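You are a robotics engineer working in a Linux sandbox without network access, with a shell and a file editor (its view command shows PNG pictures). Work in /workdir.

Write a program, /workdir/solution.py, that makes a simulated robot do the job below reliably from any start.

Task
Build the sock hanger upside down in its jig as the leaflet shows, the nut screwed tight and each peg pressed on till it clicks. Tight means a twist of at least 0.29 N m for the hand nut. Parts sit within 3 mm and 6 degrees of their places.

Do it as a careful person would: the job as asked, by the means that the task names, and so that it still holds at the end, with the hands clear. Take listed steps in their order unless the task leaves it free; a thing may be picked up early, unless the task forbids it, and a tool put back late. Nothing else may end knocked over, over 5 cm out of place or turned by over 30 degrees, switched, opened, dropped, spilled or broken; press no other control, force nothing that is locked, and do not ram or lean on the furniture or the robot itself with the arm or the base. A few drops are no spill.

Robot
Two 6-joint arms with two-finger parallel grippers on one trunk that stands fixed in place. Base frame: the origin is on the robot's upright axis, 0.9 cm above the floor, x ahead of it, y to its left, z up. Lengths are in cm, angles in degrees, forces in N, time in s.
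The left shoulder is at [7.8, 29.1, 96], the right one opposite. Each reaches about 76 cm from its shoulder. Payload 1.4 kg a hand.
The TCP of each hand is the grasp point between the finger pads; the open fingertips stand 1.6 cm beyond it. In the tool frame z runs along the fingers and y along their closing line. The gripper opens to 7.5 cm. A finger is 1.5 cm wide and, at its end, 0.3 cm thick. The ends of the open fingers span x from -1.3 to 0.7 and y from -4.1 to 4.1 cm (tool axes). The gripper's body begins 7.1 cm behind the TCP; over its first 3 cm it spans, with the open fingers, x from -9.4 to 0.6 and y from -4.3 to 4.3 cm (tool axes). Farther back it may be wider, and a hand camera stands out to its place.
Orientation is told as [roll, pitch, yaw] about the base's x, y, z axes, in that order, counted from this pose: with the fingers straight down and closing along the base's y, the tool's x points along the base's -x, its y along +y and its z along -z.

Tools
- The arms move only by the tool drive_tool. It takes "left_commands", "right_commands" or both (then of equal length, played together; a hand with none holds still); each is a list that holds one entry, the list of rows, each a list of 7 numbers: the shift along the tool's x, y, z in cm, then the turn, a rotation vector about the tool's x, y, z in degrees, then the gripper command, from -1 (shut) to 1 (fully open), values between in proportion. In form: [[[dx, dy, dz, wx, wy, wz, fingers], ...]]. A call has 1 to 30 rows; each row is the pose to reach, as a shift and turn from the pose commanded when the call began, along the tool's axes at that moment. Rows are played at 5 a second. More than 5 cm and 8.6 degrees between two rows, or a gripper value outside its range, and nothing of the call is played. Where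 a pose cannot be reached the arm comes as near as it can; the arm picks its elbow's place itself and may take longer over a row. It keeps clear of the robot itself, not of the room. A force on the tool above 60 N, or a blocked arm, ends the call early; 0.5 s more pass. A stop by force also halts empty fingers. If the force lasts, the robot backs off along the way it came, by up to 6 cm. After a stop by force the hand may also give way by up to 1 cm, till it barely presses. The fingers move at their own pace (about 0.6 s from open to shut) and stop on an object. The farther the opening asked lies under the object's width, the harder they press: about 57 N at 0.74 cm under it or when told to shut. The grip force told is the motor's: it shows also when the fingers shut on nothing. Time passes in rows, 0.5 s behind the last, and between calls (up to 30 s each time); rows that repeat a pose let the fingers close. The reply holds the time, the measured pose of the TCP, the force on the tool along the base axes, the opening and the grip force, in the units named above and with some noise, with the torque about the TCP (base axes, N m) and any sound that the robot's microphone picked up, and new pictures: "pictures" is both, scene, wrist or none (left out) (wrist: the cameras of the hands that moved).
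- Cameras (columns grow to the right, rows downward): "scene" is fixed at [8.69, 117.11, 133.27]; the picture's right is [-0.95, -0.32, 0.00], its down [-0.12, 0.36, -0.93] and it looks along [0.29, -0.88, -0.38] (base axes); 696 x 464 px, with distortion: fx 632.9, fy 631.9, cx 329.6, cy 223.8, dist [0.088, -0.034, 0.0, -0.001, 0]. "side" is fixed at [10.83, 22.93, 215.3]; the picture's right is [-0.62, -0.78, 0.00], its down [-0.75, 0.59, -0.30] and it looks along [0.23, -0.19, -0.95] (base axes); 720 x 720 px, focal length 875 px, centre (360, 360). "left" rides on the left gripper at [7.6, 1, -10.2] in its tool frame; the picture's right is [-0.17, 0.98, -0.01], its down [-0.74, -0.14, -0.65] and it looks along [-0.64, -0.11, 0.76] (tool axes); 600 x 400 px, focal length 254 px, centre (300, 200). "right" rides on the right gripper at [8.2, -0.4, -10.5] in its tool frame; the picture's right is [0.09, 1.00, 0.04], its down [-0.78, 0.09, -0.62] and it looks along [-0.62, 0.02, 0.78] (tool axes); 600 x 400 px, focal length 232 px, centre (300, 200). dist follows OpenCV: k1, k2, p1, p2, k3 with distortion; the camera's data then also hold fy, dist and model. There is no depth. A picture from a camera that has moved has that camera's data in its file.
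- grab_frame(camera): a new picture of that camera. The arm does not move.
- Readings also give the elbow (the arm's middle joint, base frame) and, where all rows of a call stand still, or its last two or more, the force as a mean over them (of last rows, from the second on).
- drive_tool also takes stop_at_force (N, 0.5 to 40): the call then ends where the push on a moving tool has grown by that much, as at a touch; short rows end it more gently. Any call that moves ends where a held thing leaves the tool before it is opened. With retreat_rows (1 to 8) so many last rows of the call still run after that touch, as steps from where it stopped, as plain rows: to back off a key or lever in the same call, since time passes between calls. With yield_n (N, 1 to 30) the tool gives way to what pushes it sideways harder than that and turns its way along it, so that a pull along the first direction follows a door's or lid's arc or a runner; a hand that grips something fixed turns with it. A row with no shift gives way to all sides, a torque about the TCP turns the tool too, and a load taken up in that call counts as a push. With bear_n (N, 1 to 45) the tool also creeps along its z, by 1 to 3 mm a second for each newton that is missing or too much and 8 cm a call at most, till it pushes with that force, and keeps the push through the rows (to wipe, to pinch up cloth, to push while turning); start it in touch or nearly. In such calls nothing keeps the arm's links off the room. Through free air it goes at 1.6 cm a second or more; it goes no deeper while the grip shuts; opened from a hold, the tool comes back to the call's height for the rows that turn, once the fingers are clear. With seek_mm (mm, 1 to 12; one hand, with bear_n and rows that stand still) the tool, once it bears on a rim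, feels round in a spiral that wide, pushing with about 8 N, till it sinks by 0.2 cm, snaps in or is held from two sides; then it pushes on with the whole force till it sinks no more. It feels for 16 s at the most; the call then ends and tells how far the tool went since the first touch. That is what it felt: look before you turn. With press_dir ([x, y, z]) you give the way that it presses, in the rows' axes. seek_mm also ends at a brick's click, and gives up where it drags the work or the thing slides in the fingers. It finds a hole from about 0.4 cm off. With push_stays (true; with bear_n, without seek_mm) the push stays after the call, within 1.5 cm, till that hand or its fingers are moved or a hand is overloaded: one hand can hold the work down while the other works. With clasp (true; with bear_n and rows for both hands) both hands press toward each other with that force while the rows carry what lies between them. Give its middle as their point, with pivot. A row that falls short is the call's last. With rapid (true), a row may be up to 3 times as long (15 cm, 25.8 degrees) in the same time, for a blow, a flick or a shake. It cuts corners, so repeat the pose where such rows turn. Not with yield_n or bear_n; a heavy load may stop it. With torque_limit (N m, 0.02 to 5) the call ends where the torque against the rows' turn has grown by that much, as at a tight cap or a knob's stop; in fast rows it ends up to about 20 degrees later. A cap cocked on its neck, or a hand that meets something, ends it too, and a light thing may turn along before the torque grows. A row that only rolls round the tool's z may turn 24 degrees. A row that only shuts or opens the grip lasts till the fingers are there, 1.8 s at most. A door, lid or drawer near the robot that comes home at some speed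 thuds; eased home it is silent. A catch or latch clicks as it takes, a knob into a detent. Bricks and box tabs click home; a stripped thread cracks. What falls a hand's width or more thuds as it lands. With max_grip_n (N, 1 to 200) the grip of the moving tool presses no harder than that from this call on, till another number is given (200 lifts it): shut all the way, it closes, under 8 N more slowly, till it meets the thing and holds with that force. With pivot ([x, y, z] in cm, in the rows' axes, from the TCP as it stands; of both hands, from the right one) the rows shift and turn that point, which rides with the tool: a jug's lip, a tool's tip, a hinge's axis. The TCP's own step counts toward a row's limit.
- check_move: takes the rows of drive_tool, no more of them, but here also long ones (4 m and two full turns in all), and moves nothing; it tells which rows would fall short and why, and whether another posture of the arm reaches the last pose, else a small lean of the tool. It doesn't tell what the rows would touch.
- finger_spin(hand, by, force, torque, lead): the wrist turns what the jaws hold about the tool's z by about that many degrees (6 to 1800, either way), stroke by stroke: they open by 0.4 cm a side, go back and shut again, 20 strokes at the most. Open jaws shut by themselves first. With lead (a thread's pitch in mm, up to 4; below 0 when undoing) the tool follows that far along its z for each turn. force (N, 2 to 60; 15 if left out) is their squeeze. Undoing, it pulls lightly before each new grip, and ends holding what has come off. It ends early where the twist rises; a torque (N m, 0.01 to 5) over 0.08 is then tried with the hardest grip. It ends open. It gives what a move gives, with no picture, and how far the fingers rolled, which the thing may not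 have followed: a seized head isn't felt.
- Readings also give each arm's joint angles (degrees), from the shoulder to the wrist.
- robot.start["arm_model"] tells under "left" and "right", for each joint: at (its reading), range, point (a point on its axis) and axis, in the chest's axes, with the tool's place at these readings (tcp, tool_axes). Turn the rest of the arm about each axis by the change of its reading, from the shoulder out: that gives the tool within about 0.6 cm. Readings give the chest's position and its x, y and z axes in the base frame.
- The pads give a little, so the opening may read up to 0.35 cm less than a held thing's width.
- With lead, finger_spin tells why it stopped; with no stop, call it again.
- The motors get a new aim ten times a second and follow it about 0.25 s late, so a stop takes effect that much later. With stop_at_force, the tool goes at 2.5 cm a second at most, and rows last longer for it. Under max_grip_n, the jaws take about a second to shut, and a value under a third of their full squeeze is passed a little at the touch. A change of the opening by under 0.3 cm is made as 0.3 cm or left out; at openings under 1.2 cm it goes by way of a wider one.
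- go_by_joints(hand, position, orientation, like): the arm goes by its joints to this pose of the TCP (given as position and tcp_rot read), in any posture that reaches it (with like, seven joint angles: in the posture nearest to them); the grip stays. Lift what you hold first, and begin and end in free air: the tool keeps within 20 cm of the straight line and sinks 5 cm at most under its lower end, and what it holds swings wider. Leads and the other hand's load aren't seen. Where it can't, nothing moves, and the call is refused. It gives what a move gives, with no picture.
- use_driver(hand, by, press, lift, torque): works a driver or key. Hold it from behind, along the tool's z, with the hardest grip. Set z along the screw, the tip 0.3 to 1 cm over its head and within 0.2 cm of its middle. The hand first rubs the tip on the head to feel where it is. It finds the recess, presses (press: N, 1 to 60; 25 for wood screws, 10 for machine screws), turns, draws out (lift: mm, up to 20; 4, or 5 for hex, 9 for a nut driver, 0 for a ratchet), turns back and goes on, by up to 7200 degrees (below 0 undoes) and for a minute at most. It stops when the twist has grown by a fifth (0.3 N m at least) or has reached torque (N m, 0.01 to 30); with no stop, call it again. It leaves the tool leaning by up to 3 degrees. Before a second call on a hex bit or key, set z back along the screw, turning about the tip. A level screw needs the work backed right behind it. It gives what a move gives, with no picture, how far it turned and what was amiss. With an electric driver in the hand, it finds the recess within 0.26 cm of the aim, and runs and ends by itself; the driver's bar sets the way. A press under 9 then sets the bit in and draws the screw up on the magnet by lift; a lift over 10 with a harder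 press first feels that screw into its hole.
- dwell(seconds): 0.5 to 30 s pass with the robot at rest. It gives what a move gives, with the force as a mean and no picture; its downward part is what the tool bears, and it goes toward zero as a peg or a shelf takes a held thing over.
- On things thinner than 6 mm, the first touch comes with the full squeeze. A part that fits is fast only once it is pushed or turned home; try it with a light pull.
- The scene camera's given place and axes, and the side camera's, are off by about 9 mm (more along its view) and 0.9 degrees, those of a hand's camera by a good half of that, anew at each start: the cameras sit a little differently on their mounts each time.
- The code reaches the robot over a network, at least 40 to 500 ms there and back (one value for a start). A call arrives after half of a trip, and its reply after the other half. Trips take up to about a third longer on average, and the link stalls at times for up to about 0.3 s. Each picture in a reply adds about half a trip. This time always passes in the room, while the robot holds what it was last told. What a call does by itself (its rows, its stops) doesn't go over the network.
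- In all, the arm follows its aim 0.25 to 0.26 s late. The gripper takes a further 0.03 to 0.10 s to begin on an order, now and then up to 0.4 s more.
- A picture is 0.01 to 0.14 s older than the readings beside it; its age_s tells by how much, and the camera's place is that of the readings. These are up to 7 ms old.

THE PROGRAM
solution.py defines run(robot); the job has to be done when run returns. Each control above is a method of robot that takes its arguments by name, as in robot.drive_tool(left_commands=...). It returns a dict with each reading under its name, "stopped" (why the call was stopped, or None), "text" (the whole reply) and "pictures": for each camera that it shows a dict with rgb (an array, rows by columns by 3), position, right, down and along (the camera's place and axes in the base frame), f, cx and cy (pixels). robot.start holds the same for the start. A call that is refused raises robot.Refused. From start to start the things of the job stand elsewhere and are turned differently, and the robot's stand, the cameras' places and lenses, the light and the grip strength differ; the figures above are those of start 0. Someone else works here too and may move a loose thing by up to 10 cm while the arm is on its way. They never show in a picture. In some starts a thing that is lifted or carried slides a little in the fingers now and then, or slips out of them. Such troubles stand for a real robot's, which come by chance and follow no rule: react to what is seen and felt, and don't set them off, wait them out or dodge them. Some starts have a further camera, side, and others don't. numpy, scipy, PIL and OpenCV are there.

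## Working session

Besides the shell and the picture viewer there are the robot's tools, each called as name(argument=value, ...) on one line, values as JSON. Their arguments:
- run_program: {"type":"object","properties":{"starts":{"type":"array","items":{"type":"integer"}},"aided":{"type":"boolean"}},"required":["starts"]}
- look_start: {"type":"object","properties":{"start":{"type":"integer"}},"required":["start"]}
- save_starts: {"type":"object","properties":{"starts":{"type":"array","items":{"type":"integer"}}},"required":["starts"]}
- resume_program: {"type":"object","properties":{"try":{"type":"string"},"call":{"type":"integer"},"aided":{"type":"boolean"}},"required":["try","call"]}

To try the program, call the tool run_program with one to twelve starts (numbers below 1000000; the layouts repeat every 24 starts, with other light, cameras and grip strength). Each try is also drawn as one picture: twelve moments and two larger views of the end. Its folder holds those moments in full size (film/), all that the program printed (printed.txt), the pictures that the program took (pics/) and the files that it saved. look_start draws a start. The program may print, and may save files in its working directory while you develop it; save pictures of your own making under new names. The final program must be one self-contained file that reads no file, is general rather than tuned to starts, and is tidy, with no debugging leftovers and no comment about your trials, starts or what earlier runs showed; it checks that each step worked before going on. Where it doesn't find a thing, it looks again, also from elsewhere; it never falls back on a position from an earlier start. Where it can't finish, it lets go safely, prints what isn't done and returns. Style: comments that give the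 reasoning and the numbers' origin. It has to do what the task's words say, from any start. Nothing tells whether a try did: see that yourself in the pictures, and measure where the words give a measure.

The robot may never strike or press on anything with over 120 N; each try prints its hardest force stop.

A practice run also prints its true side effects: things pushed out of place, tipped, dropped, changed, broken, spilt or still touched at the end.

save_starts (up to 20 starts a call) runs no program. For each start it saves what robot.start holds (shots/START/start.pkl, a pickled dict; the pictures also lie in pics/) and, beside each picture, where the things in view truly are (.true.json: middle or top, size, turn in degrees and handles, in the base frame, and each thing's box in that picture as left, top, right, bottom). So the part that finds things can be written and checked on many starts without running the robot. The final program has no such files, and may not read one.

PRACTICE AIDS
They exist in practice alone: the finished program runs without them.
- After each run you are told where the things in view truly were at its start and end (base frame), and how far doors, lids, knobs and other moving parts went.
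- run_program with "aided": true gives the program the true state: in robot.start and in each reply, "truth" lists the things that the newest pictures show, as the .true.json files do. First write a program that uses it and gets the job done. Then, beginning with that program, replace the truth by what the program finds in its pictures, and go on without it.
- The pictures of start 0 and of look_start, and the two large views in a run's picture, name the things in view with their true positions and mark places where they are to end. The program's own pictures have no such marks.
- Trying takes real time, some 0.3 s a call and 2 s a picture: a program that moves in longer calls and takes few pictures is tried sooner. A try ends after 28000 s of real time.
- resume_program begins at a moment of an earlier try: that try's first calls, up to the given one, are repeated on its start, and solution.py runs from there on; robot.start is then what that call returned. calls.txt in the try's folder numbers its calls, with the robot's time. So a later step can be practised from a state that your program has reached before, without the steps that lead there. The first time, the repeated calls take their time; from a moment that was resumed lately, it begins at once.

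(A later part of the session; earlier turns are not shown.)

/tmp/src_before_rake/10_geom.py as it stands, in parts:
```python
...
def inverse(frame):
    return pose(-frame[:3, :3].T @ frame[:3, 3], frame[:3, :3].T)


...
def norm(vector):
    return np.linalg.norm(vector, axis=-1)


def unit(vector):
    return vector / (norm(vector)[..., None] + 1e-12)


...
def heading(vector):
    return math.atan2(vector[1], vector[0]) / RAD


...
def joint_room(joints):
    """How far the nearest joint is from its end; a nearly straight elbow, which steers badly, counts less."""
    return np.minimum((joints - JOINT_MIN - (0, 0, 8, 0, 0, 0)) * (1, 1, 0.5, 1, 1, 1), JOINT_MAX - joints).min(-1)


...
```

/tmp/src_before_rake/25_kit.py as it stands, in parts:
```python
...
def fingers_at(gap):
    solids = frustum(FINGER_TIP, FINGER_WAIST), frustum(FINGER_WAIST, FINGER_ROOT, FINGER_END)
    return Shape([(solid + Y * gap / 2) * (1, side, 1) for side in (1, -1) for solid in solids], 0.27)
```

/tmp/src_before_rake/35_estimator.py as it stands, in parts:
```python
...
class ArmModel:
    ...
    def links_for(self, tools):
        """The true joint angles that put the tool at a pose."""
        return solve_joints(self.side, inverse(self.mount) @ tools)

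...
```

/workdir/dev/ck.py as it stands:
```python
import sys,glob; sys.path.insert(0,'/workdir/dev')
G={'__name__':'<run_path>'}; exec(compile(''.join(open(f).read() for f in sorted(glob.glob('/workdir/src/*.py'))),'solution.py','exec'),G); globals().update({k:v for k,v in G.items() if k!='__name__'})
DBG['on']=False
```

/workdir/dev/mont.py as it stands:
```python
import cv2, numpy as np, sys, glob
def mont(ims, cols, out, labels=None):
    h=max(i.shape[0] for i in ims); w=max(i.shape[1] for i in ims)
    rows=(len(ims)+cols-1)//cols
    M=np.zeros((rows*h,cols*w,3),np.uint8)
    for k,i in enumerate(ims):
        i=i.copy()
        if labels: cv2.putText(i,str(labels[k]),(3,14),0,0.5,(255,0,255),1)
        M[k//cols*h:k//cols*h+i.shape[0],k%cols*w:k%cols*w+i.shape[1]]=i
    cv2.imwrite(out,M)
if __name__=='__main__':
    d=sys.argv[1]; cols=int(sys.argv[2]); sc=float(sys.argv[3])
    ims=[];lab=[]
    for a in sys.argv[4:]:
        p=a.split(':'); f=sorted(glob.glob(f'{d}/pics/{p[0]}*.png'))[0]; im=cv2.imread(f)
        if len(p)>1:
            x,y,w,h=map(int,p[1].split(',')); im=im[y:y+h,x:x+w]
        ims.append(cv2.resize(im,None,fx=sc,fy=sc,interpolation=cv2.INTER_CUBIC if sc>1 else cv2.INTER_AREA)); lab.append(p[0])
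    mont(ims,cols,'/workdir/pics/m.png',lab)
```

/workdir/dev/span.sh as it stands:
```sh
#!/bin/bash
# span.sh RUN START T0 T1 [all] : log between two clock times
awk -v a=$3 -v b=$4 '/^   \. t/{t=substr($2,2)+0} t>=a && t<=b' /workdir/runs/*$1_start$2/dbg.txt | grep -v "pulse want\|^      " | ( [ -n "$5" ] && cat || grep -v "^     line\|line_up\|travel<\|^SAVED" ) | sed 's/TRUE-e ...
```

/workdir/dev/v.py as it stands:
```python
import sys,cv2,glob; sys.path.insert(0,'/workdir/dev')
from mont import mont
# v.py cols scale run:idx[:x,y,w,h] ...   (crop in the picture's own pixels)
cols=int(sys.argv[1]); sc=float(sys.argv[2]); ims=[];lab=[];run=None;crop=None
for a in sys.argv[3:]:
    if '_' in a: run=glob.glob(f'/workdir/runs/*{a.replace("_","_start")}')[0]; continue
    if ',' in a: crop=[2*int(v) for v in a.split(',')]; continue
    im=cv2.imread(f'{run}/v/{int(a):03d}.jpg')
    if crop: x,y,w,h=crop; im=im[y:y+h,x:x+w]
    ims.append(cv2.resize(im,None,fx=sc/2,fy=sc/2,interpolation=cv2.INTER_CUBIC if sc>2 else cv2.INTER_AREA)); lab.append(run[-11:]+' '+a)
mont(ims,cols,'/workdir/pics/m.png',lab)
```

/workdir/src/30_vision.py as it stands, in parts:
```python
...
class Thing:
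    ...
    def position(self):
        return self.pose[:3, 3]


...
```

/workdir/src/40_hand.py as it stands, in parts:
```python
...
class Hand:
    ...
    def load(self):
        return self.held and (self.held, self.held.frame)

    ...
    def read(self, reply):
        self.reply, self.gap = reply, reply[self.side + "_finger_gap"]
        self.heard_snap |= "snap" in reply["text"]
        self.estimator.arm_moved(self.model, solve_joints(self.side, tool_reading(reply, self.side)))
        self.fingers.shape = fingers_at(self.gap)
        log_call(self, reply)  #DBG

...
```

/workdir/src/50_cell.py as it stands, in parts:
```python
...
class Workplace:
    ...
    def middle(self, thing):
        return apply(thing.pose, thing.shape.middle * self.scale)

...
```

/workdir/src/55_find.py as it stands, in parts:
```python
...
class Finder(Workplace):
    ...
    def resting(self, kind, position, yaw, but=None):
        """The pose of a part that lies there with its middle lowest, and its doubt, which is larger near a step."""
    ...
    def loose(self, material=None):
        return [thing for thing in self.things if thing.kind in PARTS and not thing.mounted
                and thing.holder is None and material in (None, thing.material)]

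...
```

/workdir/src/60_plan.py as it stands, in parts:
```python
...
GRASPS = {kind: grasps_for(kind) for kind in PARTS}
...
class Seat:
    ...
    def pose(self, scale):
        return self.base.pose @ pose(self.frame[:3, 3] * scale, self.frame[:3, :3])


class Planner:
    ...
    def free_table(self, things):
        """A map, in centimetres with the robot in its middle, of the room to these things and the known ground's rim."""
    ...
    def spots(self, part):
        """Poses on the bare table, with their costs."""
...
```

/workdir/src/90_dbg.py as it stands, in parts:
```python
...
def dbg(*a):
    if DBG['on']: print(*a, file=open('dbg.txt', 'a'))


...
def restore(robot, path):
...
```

View /workdir/pics/m.png

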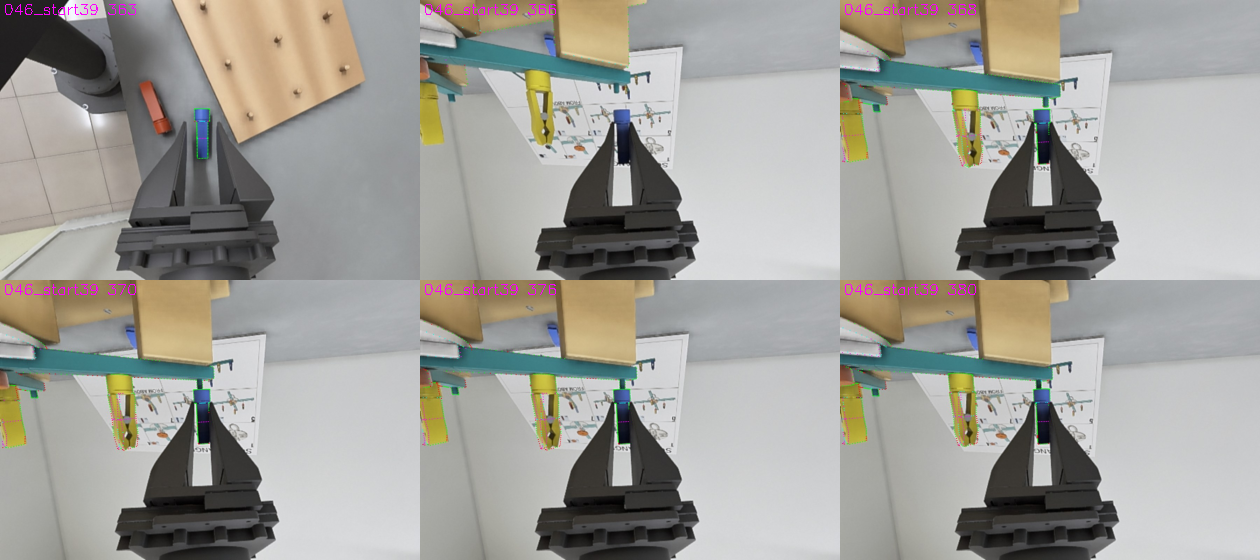

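```bash
cd /workdir; sed -n 62,169p src/68_fasten.py; python dev/brief.py 046 39 | cut -c1-120 | sed -n 8,32p
```

```text
                self.watch(hand, seat)
                dbg("  TIGHT", self.miss(nut, seat), truth_of(nut, self.scale), np.round(strains))  #DBG
                return self.miss(nut, seat)[2] < 0.4
            hand.follow(path(yaws[2 * np.isfinite(felt).sum()::-1], 0.2), picture=True)
        return False

    def click(self, hand, peg, leans=(0,)):
        """Press a peg that stands on its stud, harder each time, till it snaps home; tells whether it did."""
        joints, start, foot = hand.model.joints, hand.model.pose, peg.position
        # Push fits take up to 38 N, and about four fifths of the commanded force get past the joints' friction.
        pushes = [(force, hand.strongest_push(foot, force, leans)) for force in np.geomspace(9, 50, 16)]
        with contextlib.suppress(Setback):
            for force, offset in pushes:
                if hand.heard_snap:
                    self.tight_fit = force > 24
                if offset is None or hand.heard_snap or hand.strayed or norm((hand.model.pose - start)[:3, 3]) > 3.5:
                    break
                hand.play([joints + offset])
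                hand.strayed = force > 14 and hand.reply[hand.side + "_force"][2] < force / 2  # the robot has dropped the command
                dbg("  press %.0f" % force, hand.reply[hand.side + "_force"], (hand.model.pose - start)[:3, 3], hand.heard_snap)  #DBG
        return hand.heard_snap

    def clings(self, leg):
        """Whether the held peg stays on its stud when it is lifted a little and drawn aside, with about 4 N.

        The hub's seat is 8 mm deep, so the hanger can't come along; the soft arm gives way instead.
        """
        hand, peg = leg.hand, leg.part
        hand.relax()
        hand.lift(peg.position, 0.65)
        step = np.eye(6)[0] * 1.6 / norm((peg.position - MOUNT[hand.side])[:2]) / RAD
        step = min(step, -step, key=lambda step: self.cost_at(hand, hand.model.links + step, hand.gap, self.obstacles(hand)))
        for _ in range(2):  # one that stands as high as the stud's top may be held there by friction: draw again
            hand.jog(step)
            miss = self.sight(leg)
            dbg("  pull", miss, truth_of(peg, self.scale), "BASE", truth_of(leg.seat.base, self.scale))  #DBG
            if norm(miss[:2]) > 0.7 or not 0.8 < miss[2] < 2:
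                break
        return norm(miss[:2]) < 0.7 and miss[2] < 2

    def plug(self, leg):
        """Get the held peg onto its stud and press it; tells whether it has clicked.

        The socket grips the stud at once, the harder the deeper, and short of the click it stands 3 to 7 mm high.
        A loose fit shows that it has found the stud by giving way to 8 N, a tight one only to the full push,
        or by not lifting off.
        """
        hand, peg, landed = leg.hand, leg.part, None
        hand.heard_snap = False

        def sunk(miss, low, high):
            return norm(miss[:2]) < 0.5 and low < miss[2] < high

        def pressed(low, high):
            dbg("  sink", self.miss(peg, leg.seat), truth_of(peg, self.scale))  #DBG
            if self.click(hand, peg):
                return True
            hand.relax()
            miss = self.sight(leg)
            dbg("  pressed" if sunk(miss, low, high) else "  unpressed", miss, truth_of(peg, self.scale))  #DBG
            return sunk(miss, low, high)

        def stuck():
            if not hand.heard_snap:
                if not self.clings(leg):
                    return False
                hand.move(landed, free=False)
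            return pressed(-0.25, top - 0.1)

        try:
            for level, top in self.landings(leg, 0.14):
                landed = hand.model.pose
                promising = level + 0.1 if self.tight_fit else max(top, level) - 0.15
                found = not hand.heard_snap and level > -0.25 and sunk(self.push(leg, 8, 2.5), -0.25, promising)
                if found and pressed(0.28, max(top - 0.4, level - 0.25)) or stuck():
                    break
        except Setback:
            if landed is None or not stuck():  # or else the hanger would be carried off
                raise
        return hand.heard_snap

    def press_home(self, seat):
        """A level tool presses with only 20 N; for more, grip the peg anew from above, with the fingertips on its socket."""
        peg = seat.part
        hand, grasp, yaws = min(self.grips_on(seat, 1.5, 4.2, 2 * PEG_RADIUS), key=lambda grip: grip[1].cost + 1 / len(grip[2]))
        yaw, opening = yaws[len(yaws) // 2], grasp.width * self.scale + 2 * SPARE
        dbg("PRESS", hand.side, grasp.label, yaws[0], yaws[-1])  #DBG

        def tool(rise):  # a loose peg may lean on its stud
            return pose(peg.position, turn(swing(Z, peg.pose[:3, 2])) @ turn(Z * yaw)) @ pose(Z * rise) @ grasp.tool

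        self.travel(hand, hand.model.links_for(tool(5.5)), opening, picture=True)
        self.watch(hand, seat)
        hand.settle(tool(4.5), within=0.3)
        hand.settle(tool(0), within=0.16)
        self.shut(hand, peg, grasp, tool(0))
        aside = self.miss(peg, seat) * (1, 1, 0)
        dbg("  aside", aside, truth_of(peg, self.scale), "BASE", truth_of(seat.base, self.scale))  #DBG
        if angle_between(peg.pose[:3, 2], Z) > 4 or norm(aside) > 0.15:  # set it upright and over the stud's middle
            peg.frame = pose(peg.position - aside, turn(swing(peg.pose[:3, 2], Z)) @ peg.pose[:3, :3])
            hand.move(tool(0), free=False)
            hand.settle(tool(0), within=0.12)
        hand.heard_snap = False
        self.click(hand, peg, range(0, 25, 3))
        hand.relax()
        hand.grip(opening)
        hand.move(nudged(hand.model.pose, Z * 5.5), picture=True)
        return self.watch(hand, seat) and norm(self.miss(peg, seat)) < 0.15 or hand.heard_snap
 228 v231  teal r x-2.4 y0 t-12 s0/0 (56,-20) c1.5 seat |hlC
 267 v240  teal r x-0.8 y-120 t44 s0/0 (64,-22) c15.2 relay |T
 291 v245  teal r x-2.4 y180 t34 s0/0 (56,-16) c1.7 seat |hlwC
 324 v255  teal r x-0.8 y-120 t44 s0/0 (67,-10) c14.6 relay |T
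 347 v260  teal r x-2.4 y180 t44 s0/0 (64,-20) c2.3 seat |hlC
 375 v269  orange r x0.0 y0 t44 s45/0 (63,-44) c2.9 seat |hlwC
 405 v279  dark r x0.0 y0 t12 s0/0 (10,-63) c1.1 seat |hlC
 434 v288  TIGHTEN right (0, 0.4, 0, 0) 110 -121 |oooooooooooT
 844 v300  yellow r x2.9 y0 t-24 s0/0 (37,-54) c1.8 seat |hlspCC
 899 v318  PRESS right (0, 1.5, 0, 12) 82 -93 |(40)
 927 v320  yellow r x2.9 y180 t44 s0/0 (27,-36) c1.6 seat |hlspC
 976 v331  PRESS right (0, 1.5, 0, 12) 89 -128 |(35)
1005 v333  yellow r x2.9 y0 t-12 s0/0 (33,-44) c1.0 seat |hlspC
1049 v344  PRESS right (0, 1.5, 0, 12) 117 -107 |(35)
1077 v346  yellow r x2.9 y180 t24 s0/0 (29,-43) c2.8 seat |hls-Uhls(25)C
1147 v361  blue r x2.9 y0 t-32 s0/0 (13,-54) c1.6 seat |hhls-Uhls-Uhls !the peg sits oddly in the fingers
1270 v389  blue r x2.9 y0 t-12 s0/0 (41,-23) c1.7 seat |hhls-UhllUhlUhlspCCCC !the peg did not stay on its seat
1403 v418  blue r x2.9 y0 t-12 s-10/0 (59,-52) c8.1 seat |hlspC
1453 v429  PRESS right (0, 1.5, 0, 24) 5 -16 |(32)
1479 v431  blue r x2.9 y0 t-12 s-30/0 (41,-58) c6.8 seat |hlspC
1528 v442  PRESS right (0, 1.5, 0, 12) 82 -135 |(32)
1562 v447  blue r x2.7 y-90 t44 s0/0 (68,-20) c14.6 relay | !the fingers do not get around the peg
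1589 v454  blue r x2.9 y0 t-12 s-10/0 (53,-16) c3.6 seat | !the peg is not where it was
1598 v455  blue r x2.7 y-75 t44 s0/0 (68,-20) c16.7 relay |F
1643 v463  blue r x2.9 y180 t44 s0/0 (58,-17) c1.8 seat | !the hand does not get over the peg
```

```bash
cd /workdir; dev/span.sh 046 39 1270 1560 | grep -v "^ \. \|^ press [0-9]* .*False" | cut -c1-150 | head -50
```

```text
PICK peg blue right (2.85, -0.47, 0, -12) (0, 0) [41.49 -23.18 75.92] cost 1.7 seat
 at grasp err [0. 0.01 0.14] T [0.05 -0.61 0.27] tilt 106/112 foot [73.6, 77.2]
 lifted gap 1.01 T [0.05 -0.64 0.49] tilt 109/115 foot [77.5, 80.7]
 hover [0.4 -0.02 2.13] T [-0.91 -0.33 -0.11] tilt 2/2 foot [84.4, 89.6]
 hover [-0.05 0.03 1.51] T [-0.9 -0.23 -0.08] tilt 3/2 foot [83.8, 89.1]
 land [0.07 0.01 1.21] want [0. 0. 0.87] T [-0.88 -0.25 -0.05] tilt 2/2 foot [83.5, 88.8]
 sink [-0.02 0.07 1.06] T [-0.82 -0.29 0.01] tilt 2/3 foot [83.4, 88.7]
 unpressed [-0.48 0.2 0.26] T [-0.82 -0.41 0.1 ] tilt 3/2 foot [82.6, 87.9]
 pull [-0.3 -1.03 1.37] T [-0.82 -0.24 -0.01] tilt 2/2 foot [83.7, 89.0] BASE TRUE-est [-0.22 -0.71 0.27] tilt 0/2 yaw -1.0/-0 foot [81.5, 83.6]
 hover [0.13 -0.28 1.77] T [-0.8 -0.3 -0.02] tilt 3/2 foot [84.1, 89.4]
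 land [0.64 -0.21 1.25] want [0.23 -0.2 1.21] T [-0.84 -0.24 0. ] tilt 2/2 foot [83.6, 88.8]
 land [0.23 -0.42 1.3 ] want [0.26 -0.25 1.23] T [-0.91 -0.2 -0.04] tilt 4/4 foot [83.6, 88.9]
 pull [0.66 1.25 2.14] T [-0.86 -0.25 0.03] tilt 2/4 foot [84.4, 89.7] BASE TRUE-est [-0.18 -0.77 0.29] tilt 0/2 yaw -1.0/-1 foot [81.5, 83.6]
 hover [0.32 -0.35 1.96] T [-0.9 -0.24 -0.02] tilt 3/2 foot [84.3, 89.6]
 land [0.27 -0.33 1.29] want [0.18 -0.19 1.25] T [-0.87 -0.18 -0.03] tilt 3/2 foot [83.6, 88.9]
 pull [0.9 1.52 2.68] T [-0.81 -0.27 -0.02] tilt 2/3 foot [85.0, 90.2] BASE TRUE-est [-0.19 -0.84 0.28] tilt 0/2 yaw -1.0/-2 foot [81.5, 83.6]
 hover [0.09 -0.3 1.78] T [-0.91 -0.13 -0.02] tilt 4/2 foot [84.1, 89.4]
 land [-0.2 -0.18 0.33] want [0.12 -0.14 1.27] T [-0.89 -0.27 0.01] tilt 5/3 foot [82.6, 88.0]
 sink [-0.18 -0.22 0.31] T [-0.93 -0.28 0.09] tilt 4/3 foot [82.6, 87.9]
 pressed [-0.23 -0.17 0.3 ] T [-0.88 -0.35 0.1 ] tilt 4/3 foot [82.6, 87.9]
 CONFIRM 0.00/0.00 0.00/0.00 shift 0.00 T [-6.75 -0.81 -0.2 ] tilt 0/0 foot [82.7, 87.8]
 CONFIRM 0.00/0.00 0.00/0.00 shift 0.00 T [-6.73 -0.79 -0.18] tilt 0/0 foot [82.7, 87.8]
 CONFIRM 0.00/0.00 0.00/0.00 shift 0.00 T [-6.85 -0.79 -0.19] tilt 0/0 foot [82.7, 87.8]
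 CONFIRM 0.00/0.00 0.00/0.00 shift 0.00 T [-6.88 -0.75 -0.23] tilt 0/0 foot [82.7, 87.8]
SETBACK the peg did not stay on its seat
PICK peg blue right (2.85, -0.47, 0, -12) (-10, 0) [59.11 -51.95 74.82] cost 8.1 seat
 at grasp err [0.05 -0.03 -0.07] T [-0.56 -0.78 0.19] tilt 93/92 foot [73.9, 75.8]
 lifted gap 1.01 T [-0.63 -0.68 0.14] tilt 93/92 foot [77.4, 79.2]
 hover [-0.28 -0.1 1. ] T [-0.42 -0.81 0.25] tilt 3/2 foot [83.6, 88.8]
 land [0.1 -0.03 0.84] want [0. 0. 0.87] T [-0.41 -0.9 0.32] tilt 2/2 foot [83.4, 88.7]
 sink [0.13 -0.05 0.78] T [-0.45 -0.86 0.32] tilt 2/3 foot [83.4, 88.6]
 pressed [0.04 -0.03 0.44] T [-0.38 -0.99 0.35] tilt 2/2 foot [83.0, 88.3]
 CONFIRM 1.00/0.99 0.84/0.85 shift 0.24 T [-0.4 -0.91 0.18] tilt 2/0 foot [83.0, 88.3]
PRESS right (0, 1.5, 0, 24) 5 -16
 at grasp err [0.05 0. -0.14] T [-0.41 -0.93 0.2 ] tilt 2/1 foot [83.0, 88.3]
 aside [-0.02 0.02 0. ] T [-0.41 -0.93 0.2 ] tilt 2/1 foot [83.0, 88.3] BASE TRUE-est [-0.48 -0.82 0.28] tilt 0/2 yaw -1.0/0 foot [81.5, 83.6]
 press 32 [-0.2, -0.7, 25.6] [-0.72 0.16 -1.74] True
PICK peg blue right (2.85, -0.47, 0, -12) (-30, 0) [40.69 -57.83 74.74] cost 6.8 seat
 scoop err [-0.05 -0.03 -0.34]
 scoop err [-0.05 -0.07 -0.37]
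 at grasp err [0. 0. 0.] T [-1.08 -0.33 0.21] tilt 93/91 foot [73.9, 75.8]
 lifted gap 1.01 T [-0.72 -0.64 0.11] tilt 92/93 foot [77.7, 79.5]
 hover [-0.3 0.13 1.36] T [-0.67 -0.58 0.28] tilt 1/0 foot [84.0, 89.2]
 land [0.08 -0. 0.86] want [0. 0. 0.87] T [-0.65 -0.64 0.29] tilt 1/1 foot [83.4, 88.7]
 sink [0.05 0.02 0.66] T [-0.65 -0.57 0.22] tilt 2/1 foot [83.2, 88.5]
 pressed [-0.01 0.02 0.5 ] T [-0.65 -0.56 0.28] tilt 2/1 foot [83.1, 88.3]
 CONFIRM 0.98/0.98 0.87/0.87 shift 0.11 T [-0.72 -0.53 0.17] tilt 2/0 foot [83.1, 88.3]
PRESS right (0, 1.5, 0, 12) 82 -135
 at grasp err [-0.04 -0.04 0.21] T [-0.8 -0.57 0.24] tilt 2/1 foot [83.1, 88.3]
 aside [-0.02 0. 0. ] T [-0.8 -0.67 0.24] tilt 1/1 foot [83.1, 88.3] BASE TRUE-est [-0.62 -0.68 0.29] tilt 0/0 yaw -87.0/-86 foot [81.5, 83.6]
```

```bash
cd /workdir; awk '/t1270\./,/t1325\./' runs/046_start39/dbg.txt | grep -E "v[0-9]+ peg blue|hover|land \[|lifted" | cut -c1-130 | head -40; python dev/v.py 4 2 046_39 220,90,150,170 391 392 393 394 395 396 398 410
```

```text
      v390 peg blue sup 0.84 out 154 shown 1.00 sur 3.0 [-0.16  0.13  0.21 -0.98 -8.01  4.14 -0.  ]
      v391 peg blue sup 0.93 out 178 shown 1.00 sur 1.0 [-0.05 -0.01 -0.05 -1.42  0.91 -0.41 -0.  ]
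      v392 peg blue sup 0.82 out 116 shown 0.46 sur 0.9 [-0.03  0.03 -0.04 -2.66 -2.13 -0.03 -0.  ]
      v392 peg blue sup 0.32 out 179 shown 0.70 sur 0.6 [ 0.01 -0.03 -0.02  0.65  1.05 -0.89 -0.  ]
      v392 peg blue sup 0.82 out 116 shown 0.46 sur 0.8 [-0.03  0.03 -0.03 -2.62 -2.14 -0.07 -0.  ]
      v392 peg blue sup 0.78 out 111 shown 0.45 sur 0.9 [ 0.   -0.03 -0.27 -1.18 -0.6   0.   -0.  ]
      v392 peg blue sup 0.76 out 99 shown 0.43 sur 2.5 [ 0.12 -0.17 -1.82  8.97  6.55  1.05 -0.  ]
      v392 peg blue sup 0.82 out 116 shown 0.46 sur 0.8 [-0.03  0.03 -0.03 -2.62 -2.14 -0.07 -0.  ]
  lifted gap 1.01 TRUE-est [ 0.05 -0.64  0.49] tilt 109/115 yaw 129.0/-51 foot [77.5, 80.7]
      v393 peg blue sup 0.86 out 116 shown 0.46 sur 0.9 [-0.01  0.01 -0.04 -0.4  -0.42  0.05  0.  ]
      v393 peg blue sup 0.36 out 167 shown 0.68 sur 0.9 [-0.01  0.02 -0.04  0.14 -0.41 -0.24  0.  ]
      v393 peg blue sup 0.88 out 119 shown 0.46 sur 0.8 [ 0.01 -0.01 -0.04 -0.88 -0.63  0.28  0.  ]
      v393 peg blue sup 0.84 out 117 shown 0.46 sur 0.5 [ 0.02 -0.02 -0.07 -1.35 -1.24  0.16 -0.  ]
      v393 peg blue sup 0.82 out 109 shown 0.46 sur 1.6 [ 0.6  -0.55  0.11 -6.74 -6.43  0.08 -0.  ]
      v393 peg blue sup 0.82 out 109 shown 0.46 sur 1.6 [ 0.6  -0.55  0.11 -6.74 -6.43  0.08 -0.  ]
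      v395 peg blue sup 0.87 out 110 shown 0.46 sur 1.0 [ 0.16 -0.13  0.06 -1.29 -1.02  0.33 -0.  ]
      v396 peg blue sup 0.90 out 112 shown 0.46 sur 0.4 [ 0.05 -0.04  0.01 -0.19 -0.2   0.1  -0.  ]
  hover [ 0.4  -0.02  2.13] TRUE-est [-0.91 -0.33 -0.11] tilt 2/2 yaw 135.0/-44 foot [84.4, 89.6]
      v397 peg blue sup 0.92 out 111 shown 0.46 sur 0.3 [-0.01  0.01 -0.01 -0.03  0.06  0.03  0.  ]
  hover [-0.05  0.03  1.51] TRUE-est [-0.9  -0.23 -0.08] tilt 3/2 yaw 135.0/-44 foot [83.8, 89.1]
      v398 peg blue sup 0.92 out 117 shown 0.47 sur 0.5 [-0.02  0.02 -0.02  0.02 -0.    0.05  0.  ]
  land [0.07 0.01 1.21] want [0.   0.   0.87] TRUE-est [-0.88 -0.25 -0.05] tilt 2/2 yaw 134.0/-45 foot [83.5, 88.8]
      v399 peg blue sup 0.92 out 110 shown 0.45 sur 0.4 [-0.02  0.02 -0.01  0.04  0.03  0.02  0.  ]
      v400 peg blue sup 0.94 out 101 shown 0.41 sur 0.4 [-0.02  0.02 -0.01 -0.04 -0.01 -0.    0.  ]
      v401 peg blue sup 0.92 out 117 shown 0.47 sur 0.6 [ 0.01 -0.01  0.03 -0.01 -0.01  0.02 -0.  ]
      v402 peg blue sup 0.92 out 117 shown 0.47 sur 0.3 [ 0.02 -0.01  0.01  0.02  0.01 -0.02 -0.  ]
  hover [ 0.13 -0.28  1.77] TRUE-est [-0.8  -0.3  -0.02] tilt 3/2 yaw 134.0/-44 foot [84.1, 89.4]
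      v403 peg blue sup 0.91 out 115 shown 0.47 sur 0.3 [ 0.02 -0.01  0.01 -0.04 -0.05  0.02 -0.  ]
  land [ 0.64 -0.21  1.25] want [ 0.23 -0.2   1.21] TRUE-est [-0.84 -0.24  0.  ] tilt 2/2 yaw 135.0/-44 foot [83.6, 88.8]
      v404 peg blue sup 0.87 out 117 shown 0.47 sur 0.2 [ 0.01 -0.01  0.    0.01  0.06  0.02 -0.  ]
  land [ 0.23 -0.42  1.3 ] want [ 0.26 -0.25  1.23] TRUE-est [-0.91 -0.2  -0.04] tilt 4/4 yaw 135.0/-44 foot [83.6, 88.9]
      v405 peg blue sup 0.91 out 110 shown 0.45 sur 0.3 [-0.01  0.01 -0.01  0.06  0.09  0.03  0.  ]
      v406 peg blue sup 0.90 out 114 shown 0.47 sur 0.3 [ 0.01 -0.01  0.01 -0.08 -0.1  -0.02 -0.  ]
      v407 peg blue sup 0.92 out 114 shown 0.47 sur 0.3 [ 0.01 -0.01  0.01 -0.05 -0.03 -0.02 -0.  ]
  hover [ 0.32 -0.35  1.96] TRUE-est [-0.9  -0.24 -0.02] tilt 3/2 yaw 134.0/-44 foot [84.3, 89.6]
      v408 peg blue sup 0.86 out 112 shown 0.46 sur 0.2 [ 0.01 -0.01 -0.   -0.03 -0.08  0.04 -0.  ]
  land [ 0.27 -0.33  1.29] want [ 0.18 -0.19  1.25] TRUE-est [-0.87 -0.18 -0.03] tilt 3/2 yaw 135.0/-44 foot [83.6, 88.9]
      v409 peg blue sup 0.91 out 108 shown 0.44 sur 0.3 [-0.01  0.01 -0.01  0.03  0.09 -0.01  0.  ]
      v410 peg blue sup 0.92 out 112 shown 0.46 sur 0.4 [ 0.01 -0.01  0.01 -0.11 -0.12 -0.02 -0.  ]
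      v411 peg blue sup 0.92 out 112 shown 0.46 sur 0.2 [-0.    0.   -0.01  0.03  0.03  0.03  0.  ]
```

View /workdir/pics/m.png

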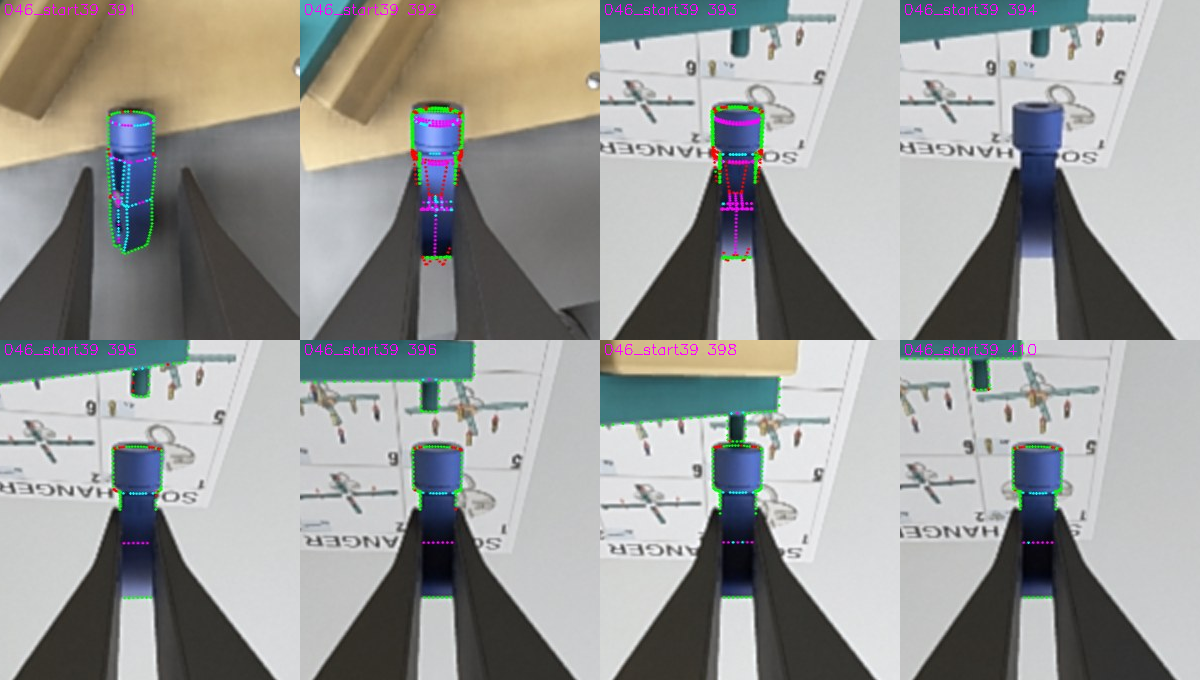

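```bash
cd /workdir; cat > /tmp/t2.py <<'EOF'
import re,glob,numpy as np
pat=re.compile(r'\s+v(\d+) (\w+) (\w+) sup (\S+) out (\S+) shown (\S+) sur (\S+) \[(.*)\]')
n=0
for f in sorted(glob.glob('/workdir/runs/04[2-6]*/dbg.txt')):
    L=open(f).read().split('\n'); i=0; t=0
    while i<len(L):
        if L[i].startswith('   . t'): t=L[i].split()[1]
        m=pat.match(L[i])
        if not m or m[2] not in('peg','arm','disc','nut'): i+=1; continue
        j=i; G=[]
        while j<len(L) and (k:=pat.match(L[j])) and k.group(1,2,3)==m.group(1,2,3): G.append(k); j+=1
        prev=next(L[q] for q in range(i,0,-1) if L[q].startswith('   . t'))
        need=6 if m[2]=='peg' else 4
        if len(G) in(need,need+1) and ('move<pick' in prev or 'travel<landings' in prev):
            G=G[-4:]; ch=[np.array(g[8].split(),float) for g in G]
            c=int(np.argmin([np.abs(x-ch[3]).sum() for x in ch[:3]])); n+=1
            if c: print(f[14:25],t,m[1],m[2],m[3],prev.split()[3][:9],[g[4] for g in G[:3]],c,'move %.2f turn %.0f'%(np.linalg.norm(ch[3][:3]),np.linalg.norm(ch[3][3:6])))
        i=j
print(n)
EOF
python /tmp/t2.py | tail -60
```

```text
042_start12 t290.1 250 arm teal travel<la ['0.88', '0.94', '0.87'] 2 move 0.02 turn 1
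042_start12 t322.5 257 nut dark move<pick ['0.85', '0.87', '0.87'] 1 move 0.12 turn 1
042_start12 t881.9 308 arm teal travel<la ['0.96', '0.89', '0.92'] 1 move 0.09 turn 0
042_start12 t942.7 319 arm teal travel<la ['0.62', '0.53', '0.85'] 1 move 0.11 turn 1
042_start15 t1208.0 365 peg blue travel<la ['0.71', '0.83', '0.80'] 1 move 0.32 turn 7
042_start17 t282.2 237 arm teal move<pick ['0.90', '0.96', '0.97'] 1 move 0.17 turn 2
042_start17 t396.1 266 arm teal travel<la ['0.99', '0.94', '0.93'] 1 move 0.02 turn 0
042_start17 t984.0 311 peg yellow move<pick ['0.94', '0.92', '0.92'] 1 move 0.35 turn 2
042_start18 t711.6 306 arm teal travel<la ['0.99', '0.99', '0.97'] 1 move 0.01 turn 0
042_start18 t1923.4 466 peg blue move<pick ['0.97', '0.98', '0.98'] 1 move 0.39 turn 3
042_start19 t1454.6 375 peg yellow move<pick ['0.90', '0.90', '0.83'] 1 move 0.40 turn 4
042_start19 t1914.4 466 peg red move<pick ['0.84', '0.81', '0.76'] 1 move 0.38 turn 1
044_start25 t480.8 284 arm teal travel<la ['0.99', '1.00', '0.85'] 2 move 0.01 turn 0
044_start25 t1033.4 313 arm teal travel<la ['0.73', '0.85', '0.85'] 1 move 0.12 turn 0
044_start25 t1083.7 323 arm teal travel<la ['0.97', '0.00', '0.85'] 2 move 0.09 turn 0
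044_start27 t295.9 252 arm teal travel<la ['0.95', '0.98', '0.96'] 1 move 0.04 turn 0
044_start27 t1187.5 370 peg blue move<pick ['0.89', '0.89', '0.89'] 1 move 0.47 turn 1
044_start30 t1140.9 367 arm teal travel<la ['0.96', '0.92', '0.90'] 2 move 0.09 turn 1
044_start30 t1174.4 377 arm teal travel<la ['0.97', '0.98', '0.97'] 1 move 0.01 turn 0
044_start30 t2045.3 463 peg blue travel<la ['0.73', '0.79', '0.86'] 1 move 0.05 turn 8
044_start30 t2262.8 504 peg blue travel<la ['0.82', '0.79', '0.90'] 1 move 0.22 turn 1
044_start32 t731.1 319 arm teal travel<la ['0.98', '0.48', '0.97'] 1 move 0.03 turn 0
044_start32 t1247.1 364 peg yellow travel<la ['0.78', '0.66', '0.71'] 1 move 0.06 turn 1
044_start33 t316.5 263 arm teal travel<la ['0.98', '0.95', '0.97'] 1 move 0.04 turn 0
044_start34 t1180.0 353 peg yellow travel<la ['0.98', '1.00', '1.00'] 1 move 0.16 turn 1
044_start35 t480.4 274 arm teal travel<la ['0.91', '1.00', '0.97'] 2 move 0.03 turn 0
045_start36 t316.3 256 arm teal travel<la ['0.96', '0.97', '0.96'] 2 move 0.06 turn 1
045_start36 t354.7 266 arm teal travel<la ['0.84', '0.93', '0.98'] 1 move 0.04 turn 0
045_start38 t296.8 239 arm teal move<pick ['0.69', '0.69', '0.76'] 1 move 0.17 turn 1
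045_start38 t872.2 301 peg yellow move<pick ['0.96', '0.94', '0.98'] 1 move 0.16 turn 0
045_start38 t1145.9 355 peg blue move<pick ['1.00', '1.00', '1.00'] 1 move 0.34 turn 2
045_start39 t308.6 250 arm teal move<pick ['0.66', '0.66', '0.63'] 2 move 0.13 turn 1
045_start39 t385.8 268 arm teal travel<la ['0.82', '0.90', '0.91'] 1 move 0.40 turn 3
045_start39 t672.3 315 arm teal move<pick ['0.95', '0.97', '0.98'] 2 move 0.35 turn 1
045_start39 t946.0 371 arm teal travel<la ['0.89', '0.94', '0.92'] 1 move 0.06 turn 0
045_start40 t879.9 289 peg yellow move<pick ['0.91', '0.95', '0.98'] 1 move 0.45 turn 1
045_start41 t369.7 258 arm teal travel<la ['0.96', '0.81', '0.93'] 1 move 0.06 turn 0
045_start43 t224.5 220 nut dark move<pick ['0.70', '0.84', '0.83'] 1 move 0.08 turn 1
045_start43 t633.5 304 arm teal travel<la ['0.89', '0.98', '0.85'] 2 move 0.06 turn 0
045_start43 t1176.6 331 arm teal travel<la ['0.85', '0.62', '0.85'] 2 move 0.02 turn 0
045_start43 t1217.0 339 peg yellow travel<la ['0.88', '0.86', '1.00'] 2 move 0.18 turn 1
045_start43 t1347.5 364 peg yellow travel<la ['0.89', '0.90', '0.84'] 1 move 0.32 turn 2
046_start30 t161.8 209 peg yellow move<pick ['0.68', '0.74', '0.78'] 1 move 0.14 turn 4
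046_start39 t391.6 275 arm teal travel<la ['0.97', '0.95', '0.96'] 1 move 0.01 turn 1
046_start39 t1291.6 393 peg blue travel<la ['0.88', '0.84', '0.82'] 2 move 0.82 turn 9
046_start39 t1773.8 489 peg blue move<pick ['0.27', '0.16', '0.54'] 2 move 1.56 turn 3
046_start42 t771.9 312 arm teal travel<la ['0.93', '0.96', '0.97'] 1 move 0.09 turn 1
046_start42 t1775.6 440 peg blue travel<la ['0.97', '0.91', '0.94'] 1 move 0.22 turn 3
046_start48 t290.5 225 peg yellow move<pick ['0.96', '0.99', '0.96'] 1 move 0.12 turn 1
046_start49 t515.1 295 arm teal travel<la ['0.96', '1.00', '0.89'] 2 move 0.02 turn 0
046_start50 t438.2 273 arm teal travel<la ['0.95', '1.00', '0.92'] 2 move 0.05 turn 0
046_start50 t918.4 302 peg yellow move<pick ['0.97', '0.91', '0.93'] 1 move 0.34 turn 4
046_start51 t300.8 248 arm teal travel<la ['0.92', '1.00', '0.96'] 1 move 0.02 turn 0
046_start51 t334.9 255 nut dark move<pick ['0.83', '0.83', '0.92'] 2 move 0.09 turn 2
046_start51 t339.1 258 arm teal travel<la ['0.97', '0.88', '0.97'] 2 move 0.01 turn 0
046_start51 t955.3 336 peg blue travel<la ['0.95', '0.97', '0.99'] 1 move 0.25 turn 3
046_start51 t1064.3 361 arm teal travel<la ['0.83', '0.97', '0.80'] 2 move 0.04 turn 0
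046_start51 t1112.0 371 arm teal travel<la ['0.93', '0.92', '0.97'] 2 move 0.00 turn 0
046_start51 t1183.5 386 arm teal travel<la ['0.75', '0.85', '0.82'] 2 move 0.03 turn 0
1022
```

```bash
cd /workdir; cat > /tmp/t3.py <<'EOF'
exec(open('/workdir/dev/ck.py').read())
W,=restore(None,'runs/046_start30/stock.pkl')
def mv(m,a,b):
    p=min(W.loose(m),key=lambda p:norm(W.middle(p)[:2]-a)); p.frame=W.resting(p.kind,np.array([*b,0]),150,p)[0]
mv('dark',(41,3),(63.7,24.5)); mv('yellow',(42,-3.5),(55.7,24.6))
h=W.hands[0]; p=min(W.loose('teal'),key=lambda p:norm(W.middle(p)[:2]-(37,17)))
g=[g for g in GRASPS['arm'] if g.label==(-4.2,0.22,180,-24)][0]
print(p.pose[:3,3])
p.frame,p.holder,h.held=inverse(g.tool),h.model,p; h.gap=1.41; h.fingers.shape=fingers_at(1.41)
fr,c=W.planner.spots(p); print(len(fr))
tools=np.array(fr)@g.tool; room=joint_room(h.model.links_for(tools)); print((room>2).sum(), [(f[:2,3].round(),round(heading(f[:3,0]))) for f,r in zip(fr,room) if r>2])
free=W.planner.free_table(t for t in W.things if t is not p)
im=cv2.resize(np.uint8(np.clip(free*50,0,255))[120:210,50:190][::-1,::-1],None,fx=7,fy=7,interpolation=cv2.INTER_NEAREST); cv2.imwrite('pics/m.png',im)
EOF
python /tmp/t3.py
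```

```text
[37.12 16.62 74.35]
17
0 []
```

View /workdir/pics/m.png

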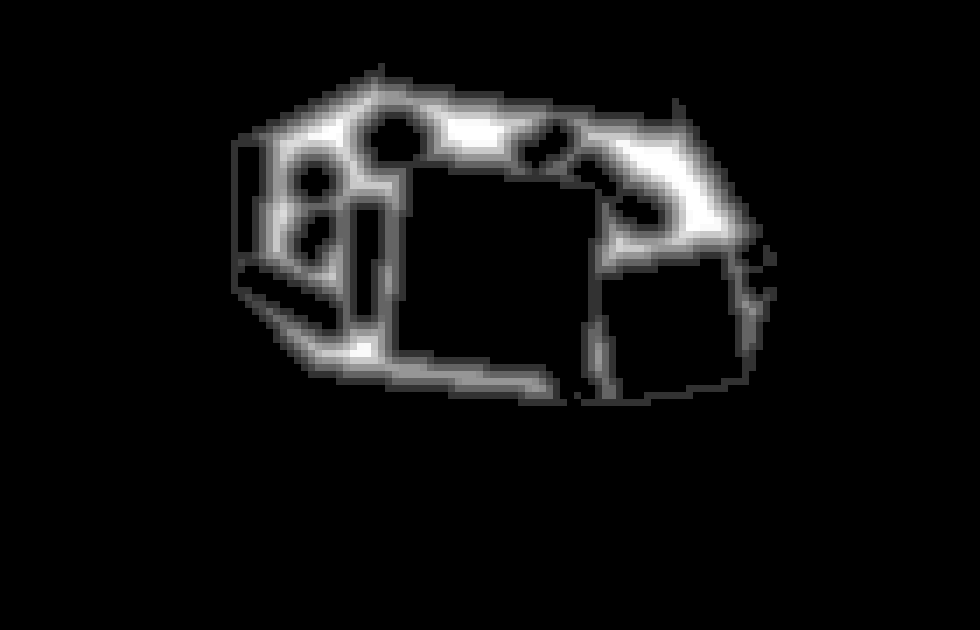

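```bash
cd /workdir; ls shots/30 shots/30/pics; cat > /tmp/t4.py <<'EOF'
exec(open('/workdir/dev/ck.py').read())
import glob,pickle
tiles=[]
for lay in range(20):
    fs=[f for s in (lay,lay+24) for f in glob.glob(f'runs/04[1-6]_start{s}/stock.pkl')]
    if not fs: continue
    f=sorted(fs)[-1]; s=int(f.split('start')[1].split('/')[0])
    try: W,=restore(None,f)
    except Exception as e: print(f,e); continue
    P=pickle.load(open(f'shots/{s}/start.pkl','rb'))['pictures']; c=P.get('side',P['scene'])
    lf=[t for t in W.things if t.kind=='leaflet'][0]; u=unit(lf.pose[:3,0]*(1,1,0)); v=np.cross(Z,u)
    k=1.6; a,b=np.meshgrid((150-np.arange(300))/k,(85-np.arange(150))/k)
    pts=W.jig.position+a[...,None]*v+b[...,None]*u-c['position']
    x,y,z=(pts@np.array(c[n]) for n in('right','down','along'))
    im=cv2.remap(np.ascontiguousarray(c['rgb'][...,::-1]),np.float32(x/z*c['f']+c['cx']),np.float32(y/z*c['f']+c['cy']),1)
    g=W.ground-W.jig.position[:2]; q=np.int32(np.c_[150-g@v[:2]*k,85-g@u[:2]*k])
    cv2.polylines(im,[cv2.convexHull(q)],True,(0,0,255),1); cv2.putText(im,str(s),(3,14),0,.5,(255,0,255),2); tiles.append(im)
while len(tiles)%4: tiles.append(0*tiles[0])
cv2.imwrite('pics/m.png',np.vstack([np.hstack(tiles[i:i+4]) for i in range(0,len(tiles),4)]))
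EOF
python /tmp/t4.py
```

```text
shots/30:
pics
start.pkl

shots/30/pics:
000_left.json
000_left.png
000_left.true.json
000_right.json
000_right.png
000_right.true.json
000_scene.json
000_scene.png
000_scene.true.json
000_side.json
000_side.png
000_side.true.json
```

View /workdir/pics/m.png

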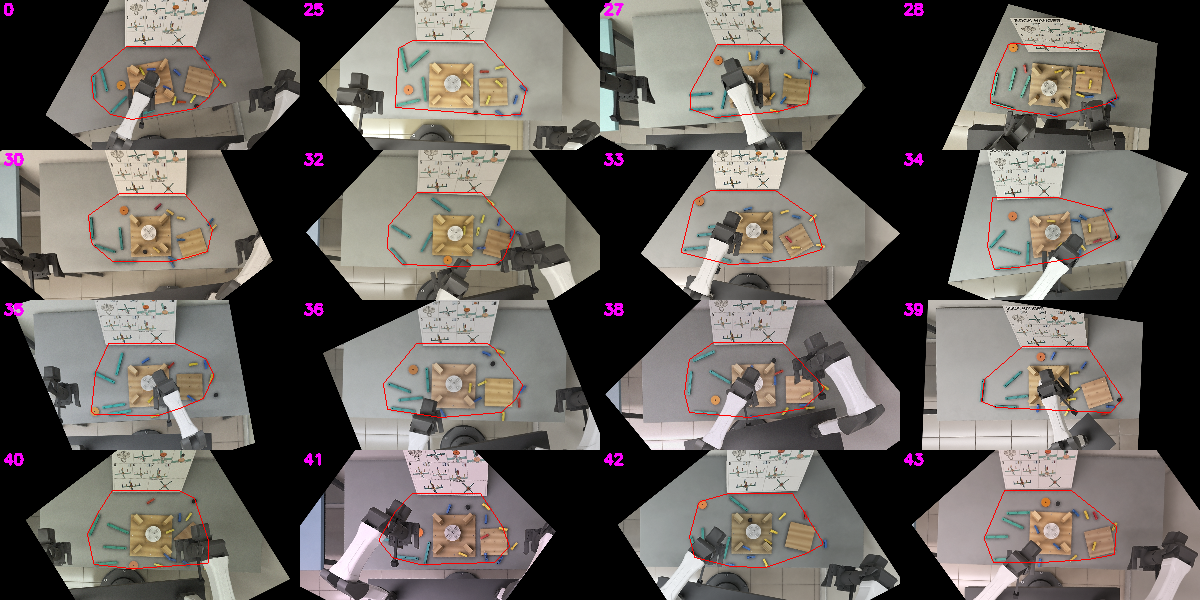

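```bash
cd /workdir; python dev/v.py 3 0.7 046_39 449 455 466 486 489 541 549 557 562; awk '/t2012\./,/t2130\./' runs/046_start39/dbg.txt | grep -E "(review|prove) blue|PICK|SETB" | cut -c1-130 | head -50
```

```text
      review blue [ 42.07 -58.29  74.82] w 0.77 [(0.15, 0.1), (0.15, 0.1)] trust -1.2 bias 0.01
      prove blue [ 41.37 -61.07  74.93] sup 0.78 shown 1.00 out 129 sur 1.3
      review blue [ 41.42 -61.22  74.73] w 0.68 [(0.77, 0.57), (0.8, 0.62)] trust 0.7 bias 0.00
PICK peg blue right (2.85, -0.47, 0, 24) (0, 0) [ 40.64 -58.9   74.9 ] cost 9.8 relay
      review blue [ 41.48 -61.31  74.8 ] w 1.81 [(0.64, 0.41), (0.73, 0.4)] trust 1.9 bias 0.03
SETBACK the peg is not where it was
      review blue [ 41.36 -60.63  76.11] w 0.77 [(0.19, 0.09), (0.17, 0.13)] trust -0.5 bias 0.05
      prove blue [ 45.32 -59.66  74.43] sup 0.81 shown 1.00 out 106 sur 1.8
      review blue [ 45.18 -59.66  74.68] w 0.58 [(0.82, 0.54), (0.64, 0.42)] trust 0.6 bias 0.00
      prove blue [ 42.31 -59.79  75.24] sup 0.95 shown 0.81 out 90 sur 1.9
      review blue [ 42.25 -59.78  75.24] w 0.48 [(0.94, 0.68), (0.78, 0.5)] trust 0.5 bias 0.00
      review blue [ 45.1  -59.66  74.68] w 0.79 [(0.06, 0.04), (0.05, 0.03)] trust -1.8 bias 0.07
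      prove blue [ 40.99 -59.35  74.72] sup 0.34 shown 1.00 out 149 sur 0.6
      prove blue [ 40.77 -57.97  74.8 ] sup 0.39 shown 1.00 out 143 sur 0.9
SETBACK no blue peg is in sight and in reach
      prove blue [ 39.8 -61.1  74.9] sup 0.48 shown 1.00 out 95 sur 2.5
      prove blue [ 39.76 -61.17  74.75] sup 0.49 shown 1.00 out 94 sur 1.6
      prove blue [ 42.68 -59.64  74.79] sup 0.86 shown 1.00 out 106 sur 1.5
      review blue [ 42.7  -59.63  74.7 ] w 0.51 [(0.94, 0.64), (0.72, 0.59)] trust 0.5 bias 0.00
      review blue [ 42.72 -59.61  74.7 ] w 0.47 [(0.2, 0.12), (0.25, 0.15)] trust -0.9 bias 0.02
      prove blue [ 40.89 -59.73  74.64] sup 0.51 shown 1.00 out 126 sur 1.2
      prove blue [ 41.46 -61.48  74.79] sup 0.58 shown 1.00 out 131 sur 0.7
      prove blue [ 42.22 -58.45  74.75] sup 0.75 shown 1.00 out 88 sur 1.7
      review blue [ 42.22 -58.43  74.71] w 0.46 [(0.75, 0.48), (0.84, 0.44)] trust 0.5 bias 0.00
      review blue [ 42.25 -58.42  74.7 ] w 0.77 [(0.18, 0.19), (0.2, 0.16)] trust -1.9 bias 0.02
      prove blue [ 49.74 -59.33  74.33] sup 0.50 shown 0.41 out 58 sur 2.4
      prove blue [ 40.33 -61.2   75.17] sup 0.74 shown 1.00 out 101 sur 2.6
      review blue [ 40.24 -61.47  74.81] w 0.65 [(0.82, 0.54), (0.89, 0.45)] trust 0.7 bias 0.00
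PICK peg blue right (2.85, -0.47, 180, 24) (-10, 0) [ 41.11 -59.02  74.84] cost 2.3 seat
      review blue [ 40.32 -61.45  74.82] w 1.73 [(0.3, 0.25), (0.2, 0.17)] trust -4.5 bias 0.06
      prove blue [ 41.44 -58.12  74.64] sup 0.63 shown 1.00 out 113 sur 1.6
      prove blue [ 41.57 -57.81  74.37] sup 0.67 shown 1.00 out 112 sur 1.7
SETBACK the peg is not where it was
      prove blue [ 42.76 -59.91  74.7 ] sup 0.53 shown 1.00 out 144 sur 1.6
      prove blue [ 41.2  -59.99  74.75] sup 0.49 shown 1.00 out 182 sur 1.3
      prove blue [ 42.11 -60.45  74.9 ] sup 0.62 shown 1.00 out 112 sur 1.6
      prove blue [ 41.03 -59.83  75.58] sup 0.56 shown 1.00 out 138 sur 3.2
      prove blue [ 40.82 -60.26  74.7 ] sup 0.28 shown 1.00 out 173 sur 1.2
      prove blue [ 40.38 -61.23  74.83] sup 0.38 shown 1.00 out 138 sur 2.6
      prove blue [ 42.04 -61.59  74.49] sup 0.13 shown 0.20 out 83 sur 2.6
      prove blue [ 44.52 -58.84  74.61] sup 0.08 shown 0.27 out 85 sur 2.6
      prove blue [ 39.54 -60.64  74.84] sup 0.73 shown 1.00 out 81 sur 1.1
      review blue [ 39.47 -60.67  74.71] w 0.34 [(0.77, 0.56), (0.86, 0.6)] trust 0.3 bias 0.00
      review blue [ 39.4  -60.6   74.69] w 1.21 [(0.39, 0.27), (0.51, 0.38)] trust -1.0 bias 0.01
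      prove blue [ 41.73 -59.15  75.1 ] sup 0.67 shown 1.00 out 122 sur 2.1
      prove blue [ 42.38 -58.65  74.74] sup 0.80 shown 1.00 out 104 sur 2.4
      review blue [ 42.43 -58.61  74.7 ] w 0.91 [(0.75, 0.5), (0.72, 0.35)] trust 0.7 bias 0.00
      prove blue [ 47.33 -55.25  74.35] sup 0.55 shown 0.90 out 61 sur 1.6
      prove blue [ 47.92 -54.86  74.12] sup 0.59 shown 0.91 out 63 sur 2.5
      review blue [ 42.4  -58.63  74.72] w 0.47 [(0.21, 0.15), (0.23, 0.15)] trust -0.7 bias 0.14
```

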